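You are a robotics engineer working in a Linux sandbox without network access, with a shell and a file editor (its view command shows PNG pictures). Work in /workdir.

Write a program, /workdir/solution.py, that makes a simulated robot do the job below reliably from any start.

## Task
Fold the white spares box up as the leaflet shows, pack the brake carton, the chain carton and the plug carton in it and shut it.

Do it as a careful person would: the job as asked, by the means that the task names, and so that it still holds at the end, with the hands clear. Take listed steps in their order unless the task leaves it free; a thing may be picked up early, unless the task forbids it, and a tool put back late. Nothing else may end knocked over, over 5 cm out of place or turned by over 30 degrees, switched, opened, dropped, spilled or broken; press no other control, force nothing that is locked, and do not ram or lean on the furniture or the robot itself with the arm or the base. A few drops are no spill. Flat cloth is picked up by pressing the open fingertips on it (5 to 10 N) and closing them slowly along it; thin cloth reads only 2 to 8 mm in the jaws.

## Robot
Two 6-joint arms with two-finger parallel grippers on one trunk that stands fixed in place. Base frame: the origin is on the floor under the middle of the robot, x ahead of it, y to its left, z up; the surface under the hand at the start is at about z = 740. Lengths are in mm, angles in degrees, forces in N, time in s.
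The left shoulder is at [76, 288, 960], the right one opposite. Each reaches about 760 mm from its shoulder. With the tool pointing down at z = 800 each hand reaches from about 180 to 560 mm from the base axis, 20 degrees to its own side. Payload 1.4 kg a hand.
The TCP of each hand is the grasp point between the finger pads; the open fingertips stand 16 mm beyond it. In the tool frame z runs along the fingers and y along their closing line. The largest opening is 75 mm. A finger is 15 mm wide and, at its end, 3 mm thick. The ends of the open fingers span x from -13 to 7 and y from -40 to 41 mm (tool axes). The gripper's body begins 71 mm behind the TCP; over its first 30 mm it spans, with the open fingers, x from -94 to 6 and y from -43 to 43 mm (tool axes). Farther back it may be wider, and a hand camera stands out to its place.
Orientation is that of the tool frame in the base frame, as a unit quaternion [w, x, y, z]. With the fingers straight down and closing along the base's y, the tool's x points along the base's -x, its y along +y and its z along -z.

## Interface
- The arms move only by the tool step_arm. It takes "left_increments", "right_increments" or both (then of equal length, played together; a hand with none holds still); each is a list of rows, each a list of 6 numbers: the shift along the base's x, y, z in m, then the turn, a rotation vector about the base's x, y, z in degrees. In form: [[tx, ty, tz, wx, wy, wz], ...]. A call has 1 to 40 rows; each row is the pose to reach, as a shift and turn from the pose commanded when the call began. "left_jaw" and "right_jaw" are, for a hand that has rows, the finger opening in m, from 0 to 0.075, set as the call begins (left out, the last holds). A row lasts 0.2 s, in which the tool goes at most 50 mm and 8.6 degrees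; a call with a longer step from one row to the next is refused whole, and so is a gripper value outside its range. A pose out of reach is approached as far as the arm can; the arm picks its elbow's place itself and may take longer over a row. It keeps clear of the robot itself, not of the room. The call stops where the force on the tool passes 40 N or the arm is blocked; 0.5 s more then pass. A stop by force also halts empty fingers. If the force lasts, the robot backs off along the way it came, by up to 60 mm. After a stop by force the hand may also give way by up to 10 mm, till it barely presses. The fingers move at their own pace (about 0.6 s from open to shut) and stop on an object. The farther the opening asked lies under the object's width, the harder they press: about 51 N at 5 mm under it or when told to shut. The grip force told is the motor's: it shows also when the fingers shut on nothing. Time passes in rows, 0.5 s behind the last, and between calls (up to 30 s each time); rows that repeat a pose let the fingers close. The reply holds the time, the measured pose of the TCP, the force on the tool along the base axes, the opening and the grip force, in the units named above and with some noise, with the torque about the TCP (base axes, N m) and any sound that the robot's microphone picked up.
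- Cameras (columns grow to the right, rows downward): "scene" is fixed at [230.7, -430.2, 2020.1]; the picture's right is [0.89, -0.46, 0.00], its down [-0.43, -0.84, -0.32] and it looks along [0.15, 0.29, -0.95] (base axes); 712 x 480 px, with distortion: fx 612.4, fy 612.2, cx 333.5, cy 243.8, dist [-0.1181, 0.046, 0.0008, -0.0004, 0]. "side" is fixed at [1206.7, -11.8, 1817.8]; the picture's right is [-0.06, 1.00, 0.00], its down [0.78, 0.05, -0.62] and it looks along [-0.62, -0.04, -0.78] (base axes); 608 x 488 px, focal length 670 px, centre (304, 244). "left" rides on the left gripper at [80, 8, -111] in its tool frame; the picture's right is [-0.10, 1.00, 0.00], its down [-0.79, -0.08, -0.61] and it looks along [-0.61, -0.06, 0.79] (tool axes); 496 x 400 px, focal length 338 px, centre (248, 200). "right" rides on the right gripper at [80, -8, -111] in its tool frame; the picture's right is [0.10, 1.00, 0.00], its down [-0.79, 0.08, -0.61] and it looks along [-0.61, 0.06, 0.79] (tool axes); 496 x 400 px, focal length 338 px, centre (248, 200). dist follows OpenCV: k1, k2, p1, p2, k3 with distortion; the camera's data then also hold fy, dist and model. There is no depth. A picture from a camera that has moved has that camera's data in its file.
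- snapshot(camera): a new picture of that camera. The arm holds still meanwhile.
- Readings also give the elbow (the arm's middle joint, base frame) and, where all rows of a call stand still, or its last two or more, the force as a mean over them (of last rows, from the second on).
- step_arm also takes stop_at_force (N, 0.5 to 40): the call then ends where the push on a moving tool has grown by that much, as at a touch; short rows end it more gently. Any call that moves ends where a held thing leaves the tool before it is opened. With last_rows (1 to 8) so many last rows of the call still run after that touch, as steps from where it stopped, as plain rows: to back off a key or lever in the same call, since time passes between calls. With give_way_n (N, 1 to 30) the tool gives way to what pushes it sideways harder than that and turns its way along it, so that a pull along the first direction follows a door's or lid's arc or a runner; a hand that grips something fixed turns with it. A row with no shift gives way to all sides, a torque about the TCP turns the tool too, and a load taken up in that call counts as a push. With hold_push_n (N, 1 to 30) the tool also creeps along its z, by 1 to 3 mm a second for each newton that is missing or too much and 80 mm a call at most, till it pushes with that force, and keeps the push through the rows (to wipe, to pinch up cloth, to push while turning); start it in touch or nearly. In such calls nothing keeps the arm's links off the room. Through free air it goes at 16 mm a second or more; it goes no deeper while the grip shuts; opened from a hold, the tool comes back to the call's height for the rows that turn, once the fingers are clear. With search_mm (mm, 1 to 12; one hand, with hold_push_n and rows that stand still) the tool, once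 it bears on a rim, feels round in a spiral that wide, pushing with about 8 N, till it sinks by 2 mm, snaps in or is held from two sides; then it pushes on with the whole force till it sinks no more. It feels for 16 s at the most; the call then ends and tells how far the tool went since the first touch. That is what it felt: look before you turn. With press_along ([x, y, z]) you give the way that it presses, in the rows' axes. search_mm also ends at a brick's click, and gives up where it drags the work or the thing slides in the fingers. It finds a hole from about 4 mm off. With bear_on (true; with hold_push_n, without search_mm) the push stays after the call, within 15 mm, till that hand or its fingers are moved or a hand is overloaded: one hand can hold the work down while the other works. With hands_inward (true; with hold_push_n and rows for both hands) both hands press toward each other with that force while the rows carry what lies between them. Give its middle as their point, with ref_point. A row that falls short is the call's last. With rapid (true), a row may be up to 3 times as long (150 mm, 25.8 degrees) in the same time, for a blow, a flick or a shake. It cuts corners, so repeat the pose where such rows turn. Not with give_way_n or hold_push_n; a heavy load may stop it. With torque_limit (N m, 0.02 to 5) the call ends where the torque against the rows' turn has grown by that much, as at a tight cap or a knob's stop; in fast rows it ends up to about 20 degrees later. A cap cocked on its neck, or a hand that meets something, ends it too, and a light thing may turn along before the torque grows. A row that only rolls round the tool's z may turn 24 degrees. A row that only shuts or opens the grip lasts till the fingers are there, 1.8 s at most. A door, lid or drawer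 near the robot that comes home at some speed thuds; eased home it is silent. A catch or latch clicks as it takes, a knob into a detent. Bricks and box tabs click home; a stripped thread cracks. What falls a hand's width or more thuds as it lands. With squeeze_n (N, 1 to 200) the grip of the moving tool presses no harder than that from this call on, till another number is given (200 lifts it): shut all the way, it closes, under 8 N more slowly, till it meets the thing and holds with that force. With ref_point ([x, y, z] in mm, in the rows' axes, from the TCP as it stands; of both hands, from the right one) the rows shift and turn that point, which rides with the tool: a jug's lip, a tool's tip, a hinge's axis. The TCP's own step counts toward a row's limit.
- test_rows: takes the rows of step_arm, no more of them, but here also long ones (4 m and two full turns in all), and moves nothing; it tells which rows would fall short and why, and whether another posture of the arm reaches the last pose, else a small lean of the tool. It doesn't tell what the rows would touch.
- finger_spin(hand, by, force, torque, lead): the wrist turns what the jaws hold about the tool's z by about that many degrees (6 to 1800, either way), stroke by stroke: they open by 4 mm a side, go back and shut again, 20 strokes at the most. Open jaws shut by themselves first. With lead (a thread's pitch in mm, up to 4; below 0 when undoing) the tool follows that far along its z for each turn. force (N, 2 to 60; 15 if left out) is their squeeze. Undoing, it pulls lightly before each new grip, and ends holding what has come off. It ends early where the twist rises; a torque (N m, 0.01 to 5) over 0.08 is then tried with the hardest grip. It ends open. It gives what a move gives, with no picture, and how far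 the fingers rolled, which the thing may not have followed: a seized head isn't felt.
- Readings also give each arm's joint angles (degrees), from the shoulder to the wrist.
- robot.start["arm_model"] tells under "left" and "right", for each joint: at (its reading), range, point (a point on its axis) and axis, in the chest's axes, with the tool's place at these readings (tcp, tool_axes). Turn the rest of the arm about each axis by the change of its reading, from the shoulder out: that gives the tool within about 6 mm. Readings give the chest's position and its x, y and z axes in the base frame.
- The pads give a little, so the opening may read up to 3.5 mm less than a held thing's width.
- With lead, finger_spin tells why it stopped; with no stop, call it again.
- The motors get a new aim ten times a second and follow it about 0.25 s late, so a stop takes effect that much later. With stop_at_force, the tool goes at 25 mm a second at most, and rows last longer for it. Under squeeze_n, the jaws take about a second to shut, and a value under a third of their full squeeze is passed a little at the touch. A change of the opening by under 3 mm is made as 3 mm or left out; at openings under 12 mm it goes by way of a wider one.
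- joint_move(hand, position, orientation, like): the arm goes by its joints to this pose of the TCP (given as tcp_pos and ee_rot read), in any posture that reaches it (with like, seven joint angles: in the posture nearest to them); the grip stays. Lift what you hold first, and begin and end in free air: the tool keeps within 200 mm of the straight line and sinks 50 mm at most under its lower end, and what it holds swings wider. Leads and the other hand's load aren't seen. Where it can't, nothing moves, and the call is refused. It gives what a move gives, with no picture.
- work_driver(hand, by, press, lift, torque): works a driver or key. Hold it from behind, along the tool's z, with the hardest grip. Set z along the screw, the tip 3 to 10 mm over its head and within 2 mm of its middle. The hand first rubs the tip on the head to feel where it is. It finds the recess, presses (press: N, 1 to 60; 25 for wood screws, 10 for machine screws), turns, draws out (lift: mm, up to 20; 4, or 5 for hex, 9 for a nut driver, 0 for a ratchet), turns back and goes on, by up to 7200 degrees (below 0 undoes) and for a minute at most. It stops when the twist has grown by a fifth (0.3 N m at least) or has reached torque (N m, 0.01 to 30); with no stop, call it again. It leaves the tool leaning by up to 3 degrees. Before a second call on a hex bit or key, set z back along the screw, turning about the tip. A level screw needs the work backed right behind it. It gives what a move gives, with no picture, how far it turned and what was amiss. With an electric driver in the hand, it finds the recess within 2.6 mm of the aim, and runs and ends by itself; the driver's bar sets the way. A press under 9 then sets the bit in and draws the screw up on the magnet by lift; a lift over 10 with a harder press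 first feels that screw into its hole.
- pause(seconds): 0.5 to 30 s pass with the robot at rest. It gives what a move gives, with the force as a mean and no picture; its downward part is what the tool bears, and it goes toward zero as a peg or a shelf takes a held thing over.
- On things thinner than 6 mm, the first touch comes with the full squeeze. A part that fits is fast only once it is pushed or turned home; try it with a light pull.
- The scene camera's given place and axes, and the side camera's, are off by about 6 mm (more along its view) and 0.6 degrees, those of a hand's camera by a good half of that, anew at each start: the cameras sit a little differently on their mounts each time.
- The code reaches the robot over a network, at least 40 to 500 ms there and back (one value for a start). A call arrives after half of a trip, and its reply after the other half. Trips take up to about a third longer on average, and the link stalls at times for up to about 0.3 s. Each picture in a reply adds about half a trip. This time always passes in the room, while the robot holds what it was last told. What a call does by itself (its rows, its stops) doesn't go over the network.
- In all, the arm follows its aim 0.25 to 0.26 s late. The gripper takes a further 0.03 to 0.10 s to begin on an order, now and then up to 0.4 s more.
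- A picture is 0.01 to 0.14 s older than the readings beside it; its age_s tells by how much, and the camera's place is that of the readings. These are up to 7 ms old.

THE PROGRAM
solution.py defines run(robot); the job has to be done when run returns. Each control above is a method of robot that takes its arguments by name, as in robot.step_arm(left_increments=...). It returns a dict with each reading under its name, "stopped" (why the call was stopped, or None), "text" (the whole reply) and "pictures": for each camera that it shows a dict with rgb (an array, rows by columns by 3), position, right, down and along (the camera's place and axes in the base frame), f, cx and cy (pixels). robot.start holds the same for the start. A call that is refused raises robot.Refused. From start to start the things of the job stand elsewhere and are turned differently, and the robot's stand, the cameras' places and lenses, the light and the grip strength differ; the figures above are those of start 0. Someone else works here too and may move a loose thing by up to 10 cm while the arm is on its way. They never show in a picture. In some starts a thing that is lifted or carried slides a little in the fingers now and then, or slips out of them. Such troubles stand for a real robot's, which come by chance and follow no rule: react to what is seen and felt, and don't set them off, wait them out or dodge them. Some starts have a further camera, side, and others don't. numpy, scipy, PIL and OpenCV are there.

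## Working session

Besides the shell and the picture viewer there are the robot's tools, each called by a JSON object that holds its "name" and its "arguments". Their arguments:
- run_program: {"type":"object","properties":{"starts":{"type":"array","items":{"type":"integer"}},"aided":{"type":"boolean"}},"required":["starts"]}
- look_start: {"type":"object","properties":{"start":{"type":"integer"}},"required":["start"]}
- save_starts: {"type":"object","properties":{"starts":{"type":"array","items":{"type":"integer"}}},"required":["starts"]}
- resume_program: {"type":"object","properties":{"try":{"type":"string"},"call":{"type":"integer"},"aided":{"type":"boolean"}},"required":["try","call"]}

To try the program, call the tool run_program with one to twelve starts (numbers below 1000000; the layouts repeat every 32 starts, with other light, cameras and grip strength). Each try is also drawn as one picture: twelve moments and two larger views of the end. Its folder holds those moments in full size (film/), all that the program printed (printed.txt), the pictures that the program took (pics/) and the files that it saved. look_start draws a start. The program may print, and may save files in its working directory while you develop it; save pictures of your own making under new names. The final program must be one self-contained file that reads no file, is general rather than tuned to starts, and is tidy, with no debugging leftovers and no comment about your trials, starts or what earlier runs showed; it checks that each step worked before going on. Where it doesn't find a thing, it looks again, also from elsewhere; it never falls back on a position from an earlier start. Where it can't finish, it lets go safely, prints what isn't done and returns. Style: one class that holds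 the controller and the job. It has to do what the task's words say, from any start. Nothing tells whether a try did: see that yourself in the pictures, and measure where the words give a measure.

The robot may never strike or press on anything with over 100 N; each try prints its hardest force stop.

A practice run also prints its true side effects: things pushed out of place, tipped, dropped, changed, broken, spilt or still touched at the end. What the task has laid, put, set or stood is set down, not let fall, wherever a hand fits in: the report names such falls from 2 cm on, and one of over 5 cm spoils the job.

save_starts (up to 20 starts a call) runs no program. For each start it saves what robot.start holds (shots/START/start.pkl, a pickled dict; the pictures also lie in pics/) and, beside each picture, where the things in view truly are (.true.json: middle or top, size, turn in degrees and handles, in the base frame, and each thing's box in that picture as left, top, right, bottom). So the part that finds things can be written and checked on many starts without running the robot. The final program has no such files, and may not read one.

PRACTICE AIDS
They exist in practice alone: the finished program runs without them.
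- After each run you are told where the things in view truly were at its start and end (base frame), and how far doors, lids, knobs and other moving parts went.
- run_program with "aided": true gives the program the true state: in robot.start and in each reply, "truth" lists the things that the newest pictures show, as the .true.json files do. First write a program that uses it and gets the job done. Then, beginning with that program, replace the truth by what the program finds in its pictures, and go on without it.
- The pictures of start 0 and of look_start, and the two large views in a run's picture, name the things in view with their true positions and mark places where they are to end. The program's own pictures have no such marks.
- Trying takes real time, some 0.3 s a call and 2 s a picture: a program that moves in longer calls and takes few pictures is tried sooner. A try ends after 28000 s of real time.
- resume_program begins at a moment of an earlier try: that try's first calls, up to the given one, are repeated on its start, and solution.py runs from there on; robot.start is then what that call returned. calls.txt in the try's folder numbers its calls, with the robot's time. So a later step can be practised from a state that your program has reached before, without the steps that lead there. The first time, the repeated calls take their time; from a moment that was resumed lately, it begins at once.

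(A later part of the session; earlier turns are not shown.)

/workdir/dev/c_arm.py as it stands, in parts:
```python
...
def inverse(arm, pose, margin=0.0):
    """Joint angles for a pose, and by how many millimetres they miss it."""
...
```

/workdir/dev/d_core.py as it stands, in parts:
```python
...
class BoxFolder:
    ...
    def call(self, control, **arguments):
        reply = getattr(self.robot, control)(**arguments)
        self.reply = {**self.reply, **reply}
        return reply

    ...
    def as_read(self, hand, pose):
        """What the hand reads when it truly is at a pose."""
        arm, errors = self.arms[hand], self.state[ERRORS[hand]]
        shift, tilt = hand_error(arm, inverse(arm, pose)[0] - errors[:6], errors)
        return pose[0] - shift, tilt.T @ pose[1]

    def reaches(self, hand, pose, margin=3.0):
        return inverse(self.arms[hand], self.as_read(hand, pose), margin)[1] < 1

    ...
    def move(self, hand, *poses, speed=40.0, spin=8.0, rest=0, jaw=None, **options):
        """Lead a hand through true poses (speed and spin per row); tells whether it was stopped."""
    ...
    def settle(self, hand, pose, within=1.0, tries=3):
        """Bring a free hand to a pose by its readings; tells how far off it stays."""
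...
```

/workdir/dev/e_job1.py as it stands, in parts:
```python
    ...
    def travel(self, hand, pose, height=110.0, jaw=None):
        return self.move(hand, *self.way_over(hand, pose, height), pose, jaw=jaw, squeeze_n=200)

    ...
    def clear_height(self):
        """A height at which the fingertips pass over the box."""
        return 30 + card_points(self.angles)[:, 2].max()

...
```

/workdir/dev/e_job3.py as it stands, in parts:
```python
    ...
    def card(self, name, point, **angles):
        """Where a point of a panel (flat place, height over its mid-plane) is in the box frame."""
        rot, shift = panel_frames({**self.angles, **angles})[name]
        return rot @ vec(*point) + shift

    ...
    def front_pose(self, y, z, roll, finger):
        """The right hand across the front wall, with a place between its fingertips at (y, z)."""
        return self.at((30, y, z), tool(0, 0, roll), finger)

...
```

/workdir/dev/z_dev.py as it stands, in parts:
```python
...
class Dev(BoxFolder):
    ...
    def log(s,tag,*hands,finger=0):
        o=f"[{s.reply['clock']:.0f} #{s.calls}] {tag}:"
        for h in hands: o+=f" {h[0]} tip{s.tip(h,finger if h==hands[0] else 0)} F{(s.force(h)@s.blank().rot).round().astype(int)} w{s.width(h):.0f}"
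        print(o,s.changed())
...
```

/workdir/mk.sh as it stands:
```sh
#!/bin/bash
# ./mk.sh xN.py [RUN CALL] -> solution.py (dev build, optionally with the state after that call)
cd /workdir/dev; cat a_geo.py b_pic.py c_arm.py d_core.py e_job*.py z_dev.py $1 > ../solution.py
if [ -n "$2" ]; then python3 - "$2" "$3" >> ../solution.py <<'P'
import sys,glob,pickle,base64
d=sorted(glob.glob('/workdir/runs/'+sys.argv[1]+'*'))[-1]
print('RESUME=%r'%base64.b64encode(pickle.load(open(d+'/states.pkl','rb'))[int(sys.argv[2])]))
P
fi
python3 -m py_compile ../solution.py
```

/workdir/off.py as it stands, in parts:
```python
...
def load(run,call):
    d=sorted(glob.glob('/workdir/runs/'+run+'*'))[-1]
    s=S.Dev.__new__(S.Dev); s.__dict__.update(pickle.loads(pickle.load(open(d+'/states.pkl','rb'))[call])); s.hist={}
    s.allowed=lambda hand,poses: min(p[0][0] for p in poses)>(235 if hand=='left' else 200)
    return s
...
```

```bash
cd /workdir; cat dev/e_job1.py
```

```text
    def radial(self, hand, place):
        return bearing(place - self.arms[hand].points[0])

    def leaning(self, hand, place, rot, most=50):
        """The pose with the least forward lean about the fingertips at which the hand reaches a place."""
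        tip = place + TIP * rot[:, 2]
        for lean in range(0, most + 1, 5):
            leaned = turn(polar(self.radial(hand, place) - 90), lean) @ rot
            if self.reaches(hand, (tip - TIP * leaned[:, 2], leaned)):
                break
        return tip - TIP * leaned[:, 2], leaned

    def way_over(self, hand, pose, height):
        """Poses that lead a hand to above a pose, with the fingertips no lower than height."""
        def raised(place, rot):
            return self.leaning(hand, place + EZ * max(0.0, TABLE + height + TIP - place[2]), rot)

        way = [raised(*self.aims[hand]), raised(*pose)]
        twists = [wrap(bearing(-rot[:, 0]) - self.radial(hand, place)) for place, rot in way]
        if abs(twists[0] - twists[1]) > 100:
            middle = (way[0][0] + way[1][0]) / 2
            way.insert(1, self.leaning(hand, middle, tool(self.radial(hand, middle) + np.mean(twists))))
        return way

    def travel(self, hand, pose, height=110.0, jaw=None):
        return self.move(hand, *self.way_over(hand, pose, height), pose, jaw=jaw, squeeze_n=200)

    def study(self, hand, spot=(0, 0, 0)):
        """Look at a spot of the box in several postures, to learn the hand's errors."""
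        centre = self.world(spot)
        heading = self.radial(hand, centre)
        for height, back, pitch, roll in ((140, 40, 0, 0), (95, 20, 10, 30), (95, 20, 10, -30), (90, 0, 35, 0)):
            rot = tool(heading, pitch, roll)
            place = centre + height * EZ - back * polar(heading) - TIP * rot[:, 2]
            self.travel(hand, self.leaning(hand, place, rot), height=90, jaw=OPEN)
            self.look(hand)

    def lift_off(self, hand, rise=30.0, **options):
        """Take a pressing hand up into free air, where its readings tell its aim again."""
        place, rot = self.aims[hand]
        self.move(hand, (place + rise * EZ, rot), speed=15, **options)
        self.aims[hand] = self.pose(hand)

    def survey(self, hand, spot=(-60, 0), guesses=({},)):
        """Look at the box from above a spot and, if that fails, from higher up."""
        for rise in (50, 130):
            place = self.world((*spot, self.clear_height() + rise + TIP))
            self.travel(hand, self.leaning(hand, place, tool(self.radial(hand, place))), height=self.clear_height() + 15, jaw=OPEN)
            if self.look(hand, guesses):
                return
            self.disturbed(25, 6)
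            self.doubts = {name: 1.5 * doubt for name, doubt in self.doubts.items()}
        raise Unfinished('the box is lost from sight')

    def check(self, hand, guesses=({},)):
        """Look at the box from where the hand is and, if that fails, from above its middle."""
        if not self.look(hand, guesses):
            self.disturbed(15, 4)
            self.survey(hand, guesses=guesses)

    # ------------------------------------------------------------ the side walls

    def astride(self, name, side, pitch=0.0):
        """Poses of jaws that stand across the crease of a side wall.

        The function returned takes a point (out from the crease, up from the table), the roll of the hand in the sense
        of the fold, and which place between the fingertips (out from their middle) is to be at that point."""
        _, point, outward, _ = PANELS[name]
        outward = vec(*outward, 0)
        upright = tool(bearing(outward) - 90 * side, pitch)

        def pose(out, up, roll=0.0, finger=0.0):
            return self.at(vec(*point, 0) + out * outward + up * EZ, turn(np.cross(outward, EZ), roll) @ upright, side * finger)
        return pose

    def best_astride(self, hand, name, level, furthest):
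        """The way to stand across a crease that rolls furthest from a level roll, and how far that is."""
        choices = []
        for side in (1, -1):
            for pitch in (0, 12, -12, 24, -24):
                pose, reached = self.astride(name, side, pitch), None
                for roll in np.linspace(level, furthest, 6):
                    if not self.reaches(hand, pose(18, 12, roll)):
                        break
                    reached = roll
                if reached is not None:
                    choices.append((abs(reached - level) - 0.2 * abs(pitch), reached, pose))
        if not choices:
            raise Unfinished(f'the {name} is out of reach')
        return max(choices, key=lambda choice: choice[0])[1:]

    def prise_up(self, hand, name):
        """One fingertip pins the floor at the crease, the other takes the wall's edge, and the hand rolls the wall up."""
        roll, pose = self.best_astride(hand, name, -3, 36)
        self.travel(hand, pose(10, 70), height=70, jaw=OPEN)
        self.check(hand)
        span = WALL * np.cos(np.radians(self.angles[name]))
        press = dict(hold_push_n=23, bear_on=True, press_along=DOWN)
        self.move(hand, pose(span / 2, 25, -2.7), pose(span / 2, 6, -2.7), speed=20, jaw=span + 12, squeeze_n=200)
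        self.settle(hand, pose(span / 2, 6, -2.7))
        self.move(hand, pose(span / 2, -8, -2.7), speed=2, stop_at_force=5)
        self.move(hand, rest=1, jaw=span)
        self.move(hand, rest=5, **press)
        self.move(hand, rest=1, jaw=10, squeeze_n=13, **press)
        self.log('squeeze', hand)
        place, rot = self.aims[hand]
        outward = self.blank().rot @ vec(*PANELS[name][2], 0)
        pivot = place + TIP * rot[:, 2] - outward * (self.width(hand) / 2 + 3)

        def rolled(angle):
            swing = turn(np.cross(outward, EZ), angle)
            return pivot + swing @ (place - pivot) - (3 + 0.2 * angle) * outward, swing @ rot

        self.move(hand, *map(rolled, np.linspace(0, roll + 3, 6)), speed=6, spin=3, **press)
        self.call('pause', seconds=1.5)
        self.log(f'roll {roll:.0f}', hand)
        self.lift_off(hand, 40, jaw=self.width(hand) + 12, squeeze_n=200)
        self.move(hand, pose(0, 90), jaw=OPEN)
        before = self.angles[name]
        self.expect(10, {name: before + 12})
        self.disturbed(10, 4)
        self.check(hand, ({}, {name: before}))

    def pinch(self, hand, name, pose, roll):
        """Take a raised side wall by its faces; the hand's roll sets the wall at 90 degrees plus roll."""
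        wall, across, fingers = (polar(angle)[:2] for angle in (self.angles[name], roll, 90 + roll))
        skew = 24 * wall @ across
        jaw = abs(skew) + 19
        middle = 24 * wall + (0, CARD / 2) + skew / 2 * across
        middle = middle + fingers * max(0.0, 4 - middle[1] + jaw / 2 * abs(across[1])) / fingers[1]
        self.travel(hand, pose(*middle + 60 * fingers, roll), height=self.clear_height(), jaw=jaw)
        self.move(hand, pose(*middle + 28 * fingers, roll))
        self.settle(hand, pose(*middle + 28 * fingers, roll), within=1.5)
        self.move(hand, pose(*middle, roll), speed=10)
        self.move(hand, rest=1, jaw=0, squeeze_n=40)
        self.log('pinched', hand)
        self.disturbed(3, 2)
        return 0.2 < self.width(hand) < 7

    @staticmethod
    def wall_grip(roll):
        """Where the fingertips hold a side wall (out from its crease, up from the table)."""
        return 22 * polar(90 + roll)[:2] + (0, CARD / 2 - 1)

    def swing_wall(self, hand, pose, start, end):
        self.move(hand, *(pose(*self.wall_grip(roll), roll) for roll in np.linspace(start, end, 6)), spin=6)

    def release_wall(self, hand, name, pose, roll, angle):
        self.move(hand, rest=1, jaw=44, squeeze_n=200)
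        self.move(hand, pose(*self.wall_grip(roll) + 40 * polar(90 + roll)[:2], roll), pose(0, 100), jaw=44)
        self.move(hand, rest=1, jaw=OPEN)
        self.expect(12, {name: angle})
        self.disturbed(6, 3)
        self.check(hand, ({}, {name: angle - 25}))

    def bend_wall(self, hand, name):
        """Pinch a raised side wall and bend it far over, so that it stays upright."""
        start = float(np.clip(self.angles[name] - 70, -32, -8))
        start, pose = self.best_astride(hand, name, 35, start)
        end = max(roll for roll in (35, 39, 43, 47) if roll == 35 or self.reaches(hand, pose(*self.wall_grip(roll), roll)))
        held = self.pinch(hand, name, pose, start)
        if held:
            self.swing_wall(hand, pose, start, end)
            self.settle(hand, pose(*self.wall_grip(end), end), within=3, tries=1)
            self.call('pause', seconds=4)
            self.log(f'over {start:.0f} {end}', hand)
            self.swing_wall(hand, pose, end, -10)
        self.release_wall(hand, name, pose, -10 if held else start, 75 if held else self.angles[name])

    # ------------------------------------------------------------ moving the box

    def clearance(self, points, place, far):
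        """How far the box at a place (x, y, yaw) keeps from the board and from the borders of the free table."""
        points = vec(*place[:2], 0) + points @ turn(EZ, place[2]).T
        on_board = np.abs((points - self.board.centre) @ turn(EZ, self.board.yaw))[:, :2] - BOARD / 2
        return min(on_board.max(1).min(), far - points[:, 0].max(), points[:, 0].min() - 125, 640 - points[:, 1].max())

    def free_place(self, x, y, yaw):
        """The place nearest to the given one, further to the left, that is clear of the board."""
        points = card_points(self.angles)
        return next((vec(x, y + extra, yaw) for extra in range(0, 160, 5) if self.clearance(points, (x, y + extra, yaw), 2000) > 18),
                    vec(x, y + 160, yaw))

    def way_to(self, goal):
        """Places that lead the box to a goal over the free table."""
        points, start = card_points(self.angles), self.state[PLACE].copy()
        far = max(FAR + 20, (start[0] + (points @ turn(EZ, start[2]).T)[:, 0]).max() + 15)
        first = self.clearance(points, start, far)

        def through(*stops):
            stops = [start, *stops, goal]
            return np.vstack([np.linspace(a, b, 2 + int(np.abs((b - a) * (0.04, 0.04, 0.15)).max()))[1:] for a, b in zip(stops, stops[1:])])

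        def cost(way):
            tight = min(self.clearance(points, place, far) for place in way)
            return 50 * max(0.0, min(first, 15) - tight) + np.linalg.norm(np.diff(np.vstack([start, way])[:, :2], axis=0), axis=1).sum()

        ways = [through()]
        for x in (310, 350, 390, 430):
            for y in (170, 230, 290):
                ways += [through(vec(x, y, start[2])), through(vec(x, y, start[2]), vec(x, y, goal[2]))]
        return min(ways, key=cost)

    def carry(self, hand, goal):
        """Take the box by a raised side wall and slide it to a goal (x, y, yaw), with new grips as the wrist needs them."""
        for _ in range(4):
            if np.abs((self.state[PLACE] - goal) / (15, 15, 6)).max() < 1:
                return
            way, start, choices = self.way_to(goal), self.state[PLACE].copy(), []
            for name in SIDES:
                roll = float(np.clip(self.angles[name] - 70, -32, -8))
                for side, pitch in ((side, pitch) for side in (1, -1) for pitch in (0, 20, -20) if self.angles[name] > 18):
                    pose = self.astride(name, side, pitch)
                    if not self.reaches(hand, pose(*self.wall_grip(roll), roll)):
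                        continue
                    poses = []
                    for self.state[PLACE] in way:
                        poses.append(pose(*self.wall_grip(-8), -8))
                        if not self.reaches(hand, poses[-1]) or poses[-1][0][0] < NEAR:
                            poses.pop()
                            break
                    self.state[PLACE] = start
                    choices.append((len(poses) - abs(pitch) / 30, name, pose, roll, poses))
            _, name, pose, roll, poses = max(choices, key=lambda choice: choice[0], default=(0, 0, 0, 0, []))
            if not poses:
                raise Unfinished('the box cannot be moved to where both hands reach it')
            if self.pinch(hand, name, pose, roll):
                self.swing_wall(hand, pose, roll, -8)
                self.move(hand, *poses, speed=20, spin=5)
                self.settle(hand, poses[-1], within=3, tries=2)
                self.state[PLACE], roll = way[len(poses) - 1], -8
                self.log(f'carried {len(poses)}/{len(way)} {self.state[PLACE]}', hand)
            self.release_wall(hand, name, pose, roll, max(self.angles[name], 40))

    def clear_height(self):
        """A height at which the fingertips pass over the box."""
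        return 30 + card_points(self.angles)[:, 2].max()

    def raise_side(self, name):
        for _ in range(9):
            if self.angles[name] > 27:
                return
            self.prise_up('left', name)
        raise Unfinished(f'the {name} does not come up')

    def fold_sides(self):
        self.raise_side('left side')
        self.carry('left', self.free_place(350, 260, -80))
        for name in SIDES:
            self.raise_side(name)
            for _ in range(3):
                if self.angles[name] < 68:
                    self.bend_wall('left', name)
```

```bash
cd /workdir; cat dev/e_job2.py dev/e_job3.py dev/z_dev.py; for i in 1 2 3; do echo "# x$i"; cat dev/x$i.py; done
```

```text
    # ------------------------------------------------------------ one hand pins the card

    def park(self, hand):
        self.travel(hand, PARKED[hand], height=self.clear_height() + 30)

    def pin(self, hand, spot, lean, toward, twist, force=15):
        """Press a spot of the card on the table with the shut fingertips, and keep it pressed.

        The fingers lean toward, and the hand is twisted to, bearings that count from the arm's own."""
        tip = self.world((*spot, CARD))
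        radial = self.radial(hand, tip)
        rot = turn(polar(radial + toward - 90), lean) @ tool(radial + twist)
        place = tip - TIP * rot[:, 2]
        self.travel(hand, (place + (self.clear_height() - CARD) * EZ, rot), height=self.clear_height() + 20, jaw=0)
        self.settle(hand, self.aims[hand], within=3, tries=1)
        self.move(hand, (place + 12 * EZ, rot), speed=20)
        self.move(hand, (place - 20 * EZ, rot), speed=4, stop_at_force=6)
        way = unit(give(self.arms[hand], self.joints(hand), -EZ))
        self.move(hand, rest=8, hold_push_n=float(-force * way[2]), bear_on=True, press_along=way.tolist())
        self.log('pinned', hand)
        self.disturbed(8, 2)

    def unpin(self, hand):
        self.lift_off(hand, 35)
        self.disturbed(6, 2)
        self.park(hand)

    # ------------------------------------------------------------ the ears

    def ear_pose(self, name, facing, angle, rise=0.0):
        """The pose in which the left hand's shut fingers stand behind an ear that is folded to an angle."""
        _, point, outward, _ = PANELS[name]
        rot, shift = panel_frames({**self.angles, name: angle})[name]
        touch = self.world(rot @ vec(np.sign(OUTLINES[name][0, 0]) * 143, point[1] + 36 * outward[1], -10.5) + shift) + rise * EZ
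        radial = self.radial('left', touch)
        along, square = (bearing(self.blank().rot @ panel_frames({**self.angles, name: a})[name][0] @ vec(*outward, 0)) for a in (angle, 90))
        twist = wrap(square + 90 - 90 * facing - radial) + wrap(along - square)
        _, axes = self.leaning('left', touch, tool(radial + np.clip(twist, -80, 80)))
        return touch + (21 - TIP) * axes[:, 2], axes

    def fold_ear(self, name, facing, view):
        """Sweep an ear round far past square, so that it stays folded; the right hand holds the box."""
        def behind(angle, rise=0.0):
            return self.ear_pose(name, facing, angle, rise)

        start, wall = self.angles[name] - 18, PANELS[name][0]
        self.survey('left', view)
        self.travel('left', behind(start, 40), height=90, jaw=0)
        self.settle('left', behind(start, 40), within=2, tries=2)
        self.move('left', *map(behind, np.linspace(start, 143, 11)), speed=15)
        self.settle('left', behind(143), within=2, tries=1)
        self.call('pause', seconds=4)
        self.log('ear over', 'left', 'right')
        self.move('left', behind(120), behind(100), behind(80, 10), behind(70, 75), speed=20)
        self.expect(12, {name: 75})
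        self.expect(5, {wall: self.angles[wall]})
        self.disturbed(6, 2)
        self.survey('left', view, ({}, {name: 45}))
        self.log('ear done')

    def fold_front_ears(self):
        for name, facing, hold in (('left front ear', 1, ((50, -155), 30, 45, -5)), ('right front ear', -1, ((-50, -155), 28, 0, 50))):
            self.park('left')
            self.pin('right', *hold)
            self.fold_ear(name, facing, (-60, -40))
            self.park('left')
            self.unpin('right')

    # ------------------------------------------------------------ the front wall

    def card(self, name, point, **angles):
        """Where a point of a panel (flat place, height over its mid-plane) is in the box frame."""
        rot, shift = panel_frames({**self.angles, **angles})[name]
        return rot @ vec(*point) + shift

    def swung(self, pose, point, axis, angle):
        """A pose turned about a line of the box frame."""
        pivot, swing = self.world(point), turn(self.blank().rot @ axis, angle)
        return pivot + swing @ (pose[0] - pivot), swing @ pose[1]

    def crease_front(self):
        """Take the box by its right wall and tip it forward, so that the table bends the front wall up."""
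        pose, roll = self.astride('right side', 1), self.angles['right side'] - 90
        if self.pinch('left', 'right side', pose, roll):
            way = [self.swung(pose(*self.wall_grip(roll), roll), (0, -76.5, 1), EX, angle) for angle in range(0, 57, 4)]
            while len(way) > 1 and not self.allowed('left', way):
                way.pop()
            self.move('left', *way, spin=5)
            self.settle('left', way[-1], within=2, tries=1)
            self.call('pause', seconds=4)
            self.log(f'tipped {4 * len(way) - 4}', 'left')
            self.move('left', *way[::-1], spin=5)
            self.log('back', 'left')
            self.expect(15, {'front': 20})
        self.release_wall('left', 'right side', pose, roll, self.angles['right side'])
        self.survey('left', (-60, -110), ({}, {'front': 5}))
        self.log('front')

    def front_pose(self, y, z, roll, finger):
        """The right hand across the front wall, with a place between its fingertips at (y, z)."""
        return self.at((30, y, z), tool(0, 0, roll), finger)

    def push_front(self, jaw, finger):
        """Bring a place on the fingers under the front's edge, and lead the edge along its arc till the wall stands."""
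        _, y, z = self.card('inner', (0, -178, -CARD / 2))
        reach, start = np.hypot(y + 76.5, z), bearing((-76.5 - y, z))

        def under(angle, inward):
            roll, (out, up, _) = np.interp(angle, (25, 55), (16, 30)), reach * polar(angle)
            depth = min(16, up - 6)
            return self.front_pose(-76.5 - out + inward + depth * np.tan(np.radians(roll)), up - depth, roll, finger)

        self.travel('right', under(start, -10), height=self.clear_height(), jaw=jaw)
        self.settle('right', under(start, -10), within=2)
        self.log('start', 'right', finger=finger)
        self.move('right', under(start + 2, 0), *(under(angle, 4) for angle in np.arange(start + 7, 66, 5)), speed=6)
        self.log('arc', 'right', finger=finger)

    def stand_front(self):
        self.push_front(50, -25)
        self.move('right', self.front_pose(-85, 74, 30, -25), self.front_pose(-56, 72, 30, -25), speed=8)
        self.call('pause', seconds=4)
        self.log('stood', 'right', finger=-25)
        self.move('right', self.front_pose(-140, 85, 25, -25), self.front_pose(-150, 125, 20, -25), speed=15)
        self.expect(10, {'front': 45, 'top': 10, 'inner': 10})
        self.survey('right', (40, -170), ({}, {'front': 25, 'top': 0, 'inner': 0}))
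        self.log('front')

    def roll_front(self):
        """Roll the front wall's inner half over the ears with one finger while the other backs the wall, then pinch both together."""
        pose = self.front_pose
        self.push_front(10, 12)
        self.move('right', pose(-85, 70, 30, 5), speed=8)
        self.log('up', 'right', finger=5)
        self.move('right', pose(-85, 70, 30, 25), rest=1, jaw=50)
        self.move('right', pose(-65, 70, 30, 25), pose(-50, 64, 30, 25), pose(-43, 52, 30, 25), speed=6)
        self.log('over', 'right', finger=25)
        self.move('right', pose(-45, 50, 27, 17), rest=1, jaw=34)
        self.log('backed', 'right', finger=17)
        self.move('right', pose(-44, 38, 15, 17), pose(-44, 27, 5, 17), speed=4, spin=3)
        self.log('down', 'right', finger=17)
        self.move('right', pose(-64, 22, 0, 9), rest=1, jaw=18, speed=4)
        self.log('near', 'right', finger=9)
        self.move('right', pose(-73.5, 20, 0, 0), rest=3, jaw=0)
        self.log('pinched', 'right')
        self.move('right', rest=1, jaw=30)
        self.log('open', 'right')
        self.move('right', pose(-73.5, 90, 10, 0))
        self.log('out', 'right')

    def report(self, hand, view, fit):
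        pass


import pickle,base64,traceback
RESUME=None
np.set_printoptions(precision=1,suppress=True,linewidth=200)
SH={'left front ear':'lfe','right front ear':'rfe','left back ear':'lbe','right back ear':'rbe','left side':'ls','right side':'rs','front wall':'fw','wall top':'wt','inner wall':'iw','back wall':'bw','lid':'lid','left lid wing':'lw','right lid wing':'rw','lid flap':'flap'}
MY={'lfe':'left front ear','rfe':'right front ear','lbe':'left back ear','rbe':'right back ear','ls':'left side','rs':'right side','fw':'front','wt':'top','iw':'inner','bw':'back','lid':'lid','lw':'left wing','rw':'right wing','flap':'flap'}
def overlay(view,blank):
    im=view.rgb[...,::-1].astype(np.uint8).copy(); im[view.blind>0]//=2
    for u,v in card_edges(view)[0]: im[int(round(v))%im.shape[0],int(round(u))%im.shape[1]]=(0,200,0)
    if blank is not None:
        for u,v in visible_rims(view,blank)[2]: cv2.circle(im,(int(round(u)),int(round(v))),1,(0,0,255),-1)
    return im
class Dev(BoxFolder):
    verbose=True
    def __init__(s,robot):
        s.T={}; s.ang={}; s.shown={}; s.n=0; s.calls=0; s.hist={}; s.note(robot.start)
        if RESUME is None: super().__init__(robot)
        else:
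            s.__dict__.update(pickle.loads(base64.b64decode(RESUME))); s.robot=robot; s.reply={**s.reply,**robot.start}; s.note(robot.start)
    def keep(s):
        s.hist[s.calls]=pickle.dumps({k:(v if k!='reply' else {a:b for a,b in v.items() if a not in('pictures','truth')}) for k,v in s.__dict__.items() if k not in('robot','hist')})
    def finish(s):
        s.keep(); pickle.dump(s.hist,open('states.pkl','wb'))
    def note(s,r):
        for t in r.get('truth',[]) or []:
            s.T[t['name']]=t; n=t['name'].replace('white spares box ','')
            if n in SH: s.ang[SH[n]]=t['now']
    def call(s,control,**a):
        s.keep(); r=super().call(control,**a); s.note(r); s.calls+=1
        x=[l for l in r['text'].split('\n') if l and not l.startswith(('clock','left_','right_','chest','left joints','right joints','truth','stops so far'))]
        if x and control not in('snapshot','test_rows'): print(f'   #{s.calls}',' | '.join(l.replace('the force on the tool changed by as much as was asked','touch').replace("; the commanded pose now lies on the row's line, as far along as the tool got",'').replace('out of reach, approached as far as the arm can','SHORT')[:120] for l in x))
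        return r
    def truth_box(s):
        b=s.T['white spares box']; return vec(*b['centre'][:2],b['yaw'])
    def changed(s):
        o=' '.join(f'{k}={v:.0f}' for k,v in s.ang.items() if abs(v-s.shown.get(k,0))>0.9)
        for k,v in s.ang.items():
            if abs(v-s.shown.get(k,0))>0.9: s.shown[k]=v
        if 'white spares box' in s.T:
            b=(*s.truth_box().astype(int).tolist(),s.T['white spares box']['tilt'])
            if b!=s.shown.get('box'): s.shown['box']=b; o+=f' box{b}'
        return o
    def log(s,tag,*hands,finger=0):
        o=f"[{s.reply['clock']:.0f} #{s.calls}] {tag}:"
        for h in hands: o+=f" {h[0]} tip{s.tip(h,finger if h==hands[0] else 0)} F{(s.force(h)@s.blank().rot).round().astype(int)} w{s.width(h):.0f}"
        print(o,s.changed())
    def report(s,hand,view,fit):
        s.n+=1; s.last=(fit.found,round(fit.share,2)) if fit else None; pickle.dump((view.rgb.astype(np.uint8),{k:v for k,v in view.__dict__.items() if k!='rgb'},s.state.copy(),dict(s.angles),dict(s.doubts),dict(s.ang)),open(f'view{s.calls:03d}.pkl','wb')); cv2.imwrite(f'look{s.calls:03d}.png',cv2.rotate(overlay(view,fit and fit.blank),cv2.ROTATE_180))
    def look(s,hand,guesses=({},)):
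        before=s.state[PLACE].copy(); a0=dict(s.angles); fit=super().look(hand,guesses)
        if fit is None: print(f'   #{s.calls} look {hand[0]} FAILED',s.last); return fit
        if s.verbose: print(f'   #{s.calls} look {hand[0]} {fit.found}/{fit.share:.2f} moved{s.state[PLACE]-before}',' '.join(f"{k}={s.angles[m]:.0f}±{s.doubts[m]:.0f}({s.ang.get(k,-1):.0f})" for k,m in MY.items() if abs(s.angles[m]-a0[m])>3 or abs(s.angles[m]-s.ang.get(k,s.angles[m]))>4))
        return fit
def run(robot):
    s=Dev(robot)
    try: job(s)
    except Exception: print(traceback.format_exc()[-900:])
    s.finish()
# x1
def job(s):
    L='left'
    s.move('right',PARKED['right'])
    s.state[PLACE]=s.truth_box(); s.verbose=False
    b=s.T['spares board']; s.board=SimpleNamespace(centre=vec(*b['centre']),yaw=b['yaw'])
    s.study(L); s.verbose=True
    s.fold_sides(); s.log('done')
# x2
def job(s):
    s.stand_front()
    s.roll_front()
# x3
import re
def job(s):
    s.move('right',PARKED['right']); s.move('left',PARKED['left'])
    first=True
    for hand,ys in (('left',(300,220,140,60,0)),('right',(0,80,160,240))):
      for y in ys:
        o=[]
        for tw,pitch in ((0,0),(90,0),(-90,0),(0,20),(90,20),(-90,20),(0,35)):
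            p0,r0=s.read_pose(hand); xs=np.arange(330,120,-10); rows=[]
            for x in xs:
                p=vec(x,y,775); rad=s.radial(hand,p); r=turn(polar(rad-90),pitch)@tool(rad+tw)
                rows.append([*map(float,(p-p0)/1000),*map(float,rotvec(r@r0.T))])
            t=s.robot.test_rows(**{hand+'_increments':rows})['text']
            if first: print(t[:500]); first=False
            m=[l for l in t.split('\n') if 'row' in l]
            k=re.findall(r'row (\d+): ([a-z]+ ?[a-z0-9]* ?[a-z]*)',t)
            o.append(','.join(f'{xs[int(a)-1]}{b[:9]}' for a,b in k[:1]) or t[:40])
        print(hand,y,o)
```

```bash
cd /workdir; ls start0/pics; cat off.py tr.py; cat dev/solver.py
```

```text
000_left.json
000_left.png
000_right.json
000_right.png
000_scene.json
000_scene.png
000_side.json
000_side.png
import pickle,sys,glob,numpy as np
sys.path.insert(0,'/workdir'); import solution as S
from solution import *
def load(run,call):
    d=sorted(glob.glob('/workdir/runs/'+run+'*'))[-1]
    s=S.Dev.__new__(S.Dev); s.__dict__.update(pickle.loads(pickle.load(open(d+'/states.pkl','rb'))[call])); s.hist={}
    s.allowed=lambda hand,poses: min(p[0][0] for p in poses)>(235 if hand=='left' else 200)
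    return s
def show(s,hand,pose):
    p,r=pose; b=s.blank(); rad=s.radial(hand,p)
    return f"{hand[0]} tip{((p+16*r[:,2]-b.origin)@b.rot).round()} lean {np.degrees(np.arccos(min(1,-r[2,2]))):.0f} to {wrap(bearing(r[:,2])-rad):.0f} twist {wrap(bearing(-r[:,0])-rad):.0f}"
exec(open('/workdir/dev/solver.py').read())
def balls(s,hand,poses): return np.vstack([arm_balls(s.arms[hand],p,inverse(s.arms[hand],p)[0]) for p in poses])
# python3 tr.py RUN first last hand [finger]
import sys;from off import *
d=sorted(glob.glob('/workdir/runs/'+sys.argv[1].replace('last','')+'*'))[-1]; H=pickle.load(open(d+'/states.pkl','rb'))
for n in range(int(sys.argv[2]),int(sys.argv[3])+1):
    s=S.Dev.__new__(S.Dev); s.__dict__.update(pickle.loads(H[n])); h=sys.argv[4]
    print(n,s.tip(h,float(sys.argv[5]) if len(sys.argv)>5 else 0),(s.force(h)@s.blank().rot).round(),s.joints(h).round())
from scipy.spatial.distance import cdist
# Balls that enclose a shut hand: middle in tool axes, radius.
HAND_BALLS = np.array([(0, 0, 10, 7), (-5, 0, -5, 14), (-15, 0, -22, 22), (-27, 0, -42, 33), (-42, 0, -64, 48), (-45, 0, -100, 58),
                       (80, 0, -111, 32), (30, 0, -130, 30), (-45, 0, -160, 50)], float)


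def hand_balls(pose):
    return np.c_[pose[0] + HAND_BALLS[:, :3] @ pose[1].T, HAND_BALLS[:, 3]]


def arm_balls(arm, pose, joints):
    points = forward(arm, joints)[2]
    links = np.vstack([np.linspace(points[2], points[3], 5), points[4:]])
    return np.vstack([hand_balls(pose), np.c_[links, np.full(len(links), 48)]])


def gap(balls, others):
    """The least distance between two sets of balls."""
    return (cdist(balls[:, :3], others[:, :3]) - balls[:, 3:] - others[:, 3]).min(initial=1000)


def best_pin(self, hand, spots, others):
    """The cost and the pose at which a hand best pins the card at one of the spots, clear of the other arm's balls."""
    arm, blank, card = self.arms[hand], self.blank(), card_points(self.angles)
    card = card[card[:, 2] > 8]
    card = np.c_[blank.origin + card @ blank.rot.T, np.zeros(len(card))]
    choices = []
    for spot in spots:
        tip = blank.origin + blank.rot @ vec(*spot, CARD)
        radial = self.radial(hand, tip)
        for lean, toward in [(0, 0)] + [(lean, toward) for lean in (15, 28, 38) for toward in range(0, 360, 45)]:
            for twist in (-90, -45, 0, 45, 90):
                rot = turn(polar(radial + toward - 90), lean) @ tool(radial + twist)
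                pose = tip - TIP * rot[:, 2], rot
                own = 0.4 * lean + 0.03 * abs(twist) + 4 * max(0.0, 10 - gap(hand_balls(pose), card))
                choices.append((own + 2 * max(0.0, 50 - gap(hand_balls(pose), others)), own, pose))
    best = np.inf, None
    for least, own, pose in sorted(choices, key=lambda choice: choice[0])[:400]:
        if least >= best[0]:
            break
        joints, miss = inverse(arm, pose, 9)
        cost = own + 2 * max(0.0, 50 - gap(arm_balls(arm, pose, joints), others))
        if miss < 1 and cost < best[0] and self.allowed(hand, [(pose[0] - 15 * EZ, pose[1])]):
            best = cost, pose
    return best
```

View /workdir/start0/pics/000_scene.png

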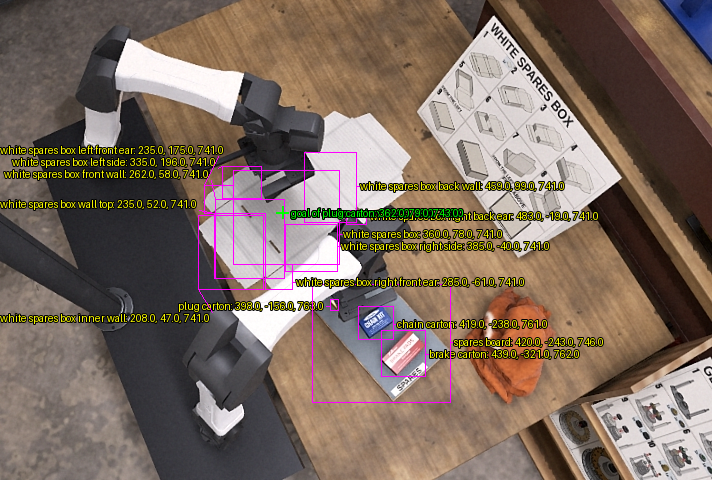

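```bash
cd /workdir; cat runs/039*/printed.txt; ls runs/039*; python3 -c "
import json
d=json.load(open('shots/4/pics/000_scene.true.json'))
for t in (d if isinstance(d,list) else d.get('things',d)):
    if any(k in t['name'] for k in ('wall','top')): print(t)
" | cut -c1-600
```

```text
[505 #317] start: r tip[  30.8 -173.6   28.7] F[-1 -4  2] w50 
[509 #318] arc: r tip[  31.2 -117.4   69. ] F[2 2 1] w50 fw=56 wt=5 iw=4 lfe=80 ls=78
[516 #320] stood: r tip[ 30.9 -67.2  65.9] F[ 1 -9  3] w50 fw=95 rfe=107 wt=7 rs=73 lfe=112 ls=76
   #323 look r 101/0.86 moved[-0.1  0.1  0.1] fw=44±3(52) wt=10±10(1) iw=9±7(1)
[522 #323] front: fw=52 rfe=78 wt=1 iw=1 lfe=78
[527 #325] start: r tip[  30.5 -137.8   63.8] F[ 0  1 -1] w10 
[530 #326] arc: r tip[  30.1 -105.5   77.7] F[ 1 -5  1] w10 fw=66 rfe=81 lfe=82
[531 #327] up: r tip[ 31.2 -86.5  71.3] F[ 0 -6  2] w10 fw=84 rfe=87 lfe=88 ls=75
[534 #329] over: r tip[ 29.9 -46.7  54.5] F[ 2 -9  8] w50 fw=106 rfe=150 wt=39 iw=10 rs=68 lfe=148 ls=68
[535 #330] backed: r tip[ 30.2 -45.8  54.7] F[ 2 -8  7] w34 fw=107 rfe=149 iw=9 rs=66 ls=66
[538 #331] down: r tip[ 30.1 -40.3  38.2] F[ 1 -8 10] w34 fw=112 rfe=162 wt=78 iw=8 rs=60 lfe=162 ls=60
[539 #332] near: r tip[ 29.7 -45.6  36. ] F[ 1  3 12] w20 fw=114 rfe=164 wt=85 iw=7 rs=56 lfe=164 ls=56
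[540 #333] pinched: r tip[ 30.  -62.9  36.7] F[ 1  2 18] w6 fw=107 rfe=170 wt=134 iw=-10 rs=58 lfe=170 ls=59
[542 #334] open: r tip[ 29.4 -63.   30.5] F[1 0 7] w30 wt=113 iw=3 rs=62 ls=63
[542 #335] out: r tip[ 29.3 -76.5  91.9] F[0 9 0] w30 fw=64 rfe=100 wt=70 iw=2 rs=63 lfe=100 ls=64
calls.txt
film
film.png
look323.png
pics
printed.txt
solution.py
states.pkl
view323.pkl
{'name': 'white spares box front wall', 'centre': [310.0, 201.0, 741.0], 'moves': 'turns', 'axis': [0.14, 0.99, 0.0], 'pivot': [334.0, 197.0, 741.0], 'now': -0.0, 'shut_open': [90.0, 0.0], 'box': [290, 284, 357, 363]}
{'name': 'white spares box wall top', 'centre': [283.0, 205.0, 741.0], 'moves': 'turns', 'axis': [0.14, 0.99, 0.0], 'pivot': [287.0, 204.0, 741.0], 'now': -0.0, 'shut_open': [90.0, 0.0], 'box': [311, 293, 360, 363]}
{'name': 'white spares box inner wall', 'centre': [257.0, 208.0, 741.0], 'handles': [[241.0, 211.0, 741.0]], 'moves': 'turns', 'axis': [0.14, 0.99, 0.0], 'pivot': [280.0, 205.0, 741.0], 'now': -0.0, 'shut_open': [90.0, 0.0], 'box': [314, 295, 376, 375]}
{'name': 'white spares box back wall', 'centre': [510.0, 171.0, 741.0], 'moves': 'turns', 'axis': [-0.14, -0.99, 0.0], 'pivot': [486.0, 175.0, 741.0], 'now': -0.0, 'shut_open': [90.0, 0.0], 'box': [211, 216, 285, 305]}
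```

```bash
cd /workdir; python3 -c "
import cv2
im=cv2.imread('start0/pics/000_scene.png')
print(im.shape)
"; ls shots/4/pics; cat runs/038*/printed.txt | tail -22
```

```text
(480, 712, 3)
000_left.json
000_left.png
000_left.true.json
000_right.json
000_right.png
000_right.true.json
000_scene.json
000_scene.png
000_scene.true.json
000_side.json
000_side.png
000_side.true.json
[448 #281] pinched: l tip[102.    0.2  23.4] F[-9 -3  1] w2  box(401, 244, -37, 0)
[456 #285] tipped 52: l tip[101.8 -46.6  74.8] F[1 0 3] w2 fw=52 rfe=77 wt=1 ls=79 bw=-1 box(384, 220, -37, 52)
[460 #286] back: l tip[101.    0.6  22. ] F[-2  0  5] w2 fw=26 bw=-0 box(401, 246, -36, 0)
   #290 look l 113/0.93 moved[-0.8  2.1  0.8] fw=28±3(26)
   #292 look l 166/0.94 moved[-0.5  0.5 -0.1] 
[467 #292] front: 
[477 #299] pinched: l tip[-101.2   -1.3   23.7] F[1 3 5] w2 ls=81 box(401, 247, -36, 0)
[481 #302] carried 3/3 [380. 200. -40.]: l tip[-97.2  -1.7  23.1] F[1 0 6] w2  box(383, 193, -38, 0)
   #306 look l 73/0.99 moved[ 2.8 -0.7  1. ] 
   #308 look l 188/0.87 moved[ 0.6 -0.3  0.1] 
   #312 stopped in row 5 (left hand): touch
[496 #313] pinned: l tip[-28.   41.5   3.2] F[-1 -1 15] w0 ls=80
   #315 look r 105/0.95 moved[-0.2 -0.3 -0.1] 
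[506 #318] start: r tip[  30.9 -176.4   29.1] F[ 0 -3  2] w10 
[510 #319] up: r tip[  34.6 -150.4   38.1] F[  5 -23  10] w9 fw=33 box(386, 202, -36, 0)
[513 #321] over: r tip[ 35.4 -81.8  24.8] F[  1 -14   3] w49 fw=96 rfe=113 wt=-23 iw=-86 rs=73 lfe=119 ls=75 box(392, 222, -30, 0)
[514 #322] backed: r tip[ 34.8 -81.6  27.5] F[  2 -13   2] w33 fw=98 rfe=119 wt=-20 rs=72 lfe=124 ls=73
[517 #323] down: r tip[ 34.  -83.2  18.2] F[  1 -17   0] w33 fw=102 rfe=136 iw=-103 rs=69 lfe=134 ls=68
[518 #324] near: r tip[ 34.5 -88.   18. ] F[ 1 -7  1] w18 fw=98 rfe=117 iw=-100 rs=68 lfe=115
[520 #325] pinched: r tip[ 35.1 -92.6  16.1] F[1 0 1] w0 fw=91 rfe=92 iw=-96 lfe=92
[520 #326] open: r tip[  34.6 -101.6   15.1] F[ 1 -3  0] w30 fw=98 rfe=112 iw=-106 lfe=111 ls=67
[522 #327] out: r tip[ 31.8 -80.5  85.3] F[ 1 -4 -2] w30 fw=94 rfe=100 wt=-3 iw=-27 rs=67 lfe=100
```

```bash
cd /workdir
cat > dev/x2.py <<'E'
def job(s):
    R='right'
    def grip(fw,wt,iw,roll=None,back=0):
        roll=90-fw-wt-iw if roll is None else roll
        _,y,z=s.card('inner',(0,-148,0),front=fw,top=wt,inner=iw)
        return s.front_pose(y-back*np.sin(np.radians(roll)),z+back*np.cos(np.radians(roll)),roll,0)
    fw=s.angles['front']
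    s.travel(R,grip(fw,0,0,52,50),height=s.clear_height(),jaw=34)
    s.settle(R,grip(fw,0,0,52,50),within=2)
    s.move(R,grip(fw,0,0,52),speed=10)
    s.log('around',R)
    s.move(R,rest=1,jaw=0,squeeze_n=200)
    s.log('pinched',R)
    way=[grip(fw+(8-fw)*t,8*t,(10+72*t)) for t in np.linspace(0,1,9)]
    print([s.reaches(R,p) for p in way])
    s.move(R,*way[:4],spin=5); s.log('a',R)
    s.move(R,*way[4:],spin=5); s.log('b',R)
    s.settle(R,way[-1],within=2,tries=1)
    s.call('pause',seconds=4); s.log('held',R)
    s.move(R,*way[::-1][:4],spin=5); s.log('back',R)
    s.move(R,rest=1,jaw=40); s.log('open',R)
    p,r=s.aims[R]; s.move(R,(p-70*r[:,2],r)); s.log('out',R)
E
./mk.sh x2.py 038 315; python3 - <<'E'
from off import *
s=load('038',315)
R='right'
def grip(fw,wt,iw,roll=None,back=0):
        roll=90-fw-wt-iw if roll is None else roll
        _,y,z=s.card('inner',(0,-148,0),front=fw,top=wt,inner=iw)
        return s.front_pose(y-back*np.sin(np.radians(roll)),z+back*np.cos(np.radians(roll)),roll,0)
for p in [grip(28,0,0,52,50),grip(28,0,0,52),grip(8,8,74),grip(8,8,82),grip(8,8,90)]:
    j,m=inverse(s.arms[R],s.as_read(R,p)); print(p[0],j,round(m,1))
E
```

```text
[285.9  30.9 815.7] [ 47.6  21.4 154.2 -51.7  85.5  90.5] 0.0
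[310.7  61.5 784.9] [ 48.   34.  144.4 -54.5  85.8  90.8] 0.0
[324.6  78.8 783.1] [48.9 48.5 80.7 47.3 87.9 90.5] 0.0
[327.6  82.3 782.8] [49.  57.8 63.4 63.2 88.1 90.7] 0.1
[330.4  85.9 781.8] [49.  72.4 35.8 84.2 88.  90.2] 0.0
```

```bash
cd /workdir; sed -i 's/grip(fw,0,0,52,50)/grip(fw,0,0,40,45)/g; s/s.move(R,grip(fw,0,0,52),speed=10)/s.move(R,grip(fw,0,0,40),speed=10)/; s/jaw=34/jaw=46/; s/(10+72\*t)/(22+62*t)/' dev/x2.py; ./mk.sh x2.py 038 315; python3 - <<'E'
from off import *
s=load('038',315)
R='right'
def grip(fw,wt,iw,roll=None,back=0):
        roll=90-fw-wt-iw if roll is None else roll
        _,y,z=s.card('inner',(0,-148,0),front=fw,top=wt,inner=iw)
        return s.front_pose(y-back*np.sin(np.radians(roll)),z+back*np.cos(np.radians(roll)),roll,0)
for p in [grip(28,0,0,40,45),grip(28,0,0,40)]:
    j,m=inverse(s.arms[R],s.as_read(R,p)); print(p[0],j,round(m,1))
E
```

```text
[294.   40.9 821.8] [ 48.   16.6 141.7 -22.1  86.1  90.3] 0.0
[312.2  63.3 787.3] [ 48.2  28.3 135.5 -27.7  86.3  90.5] 0.0
```

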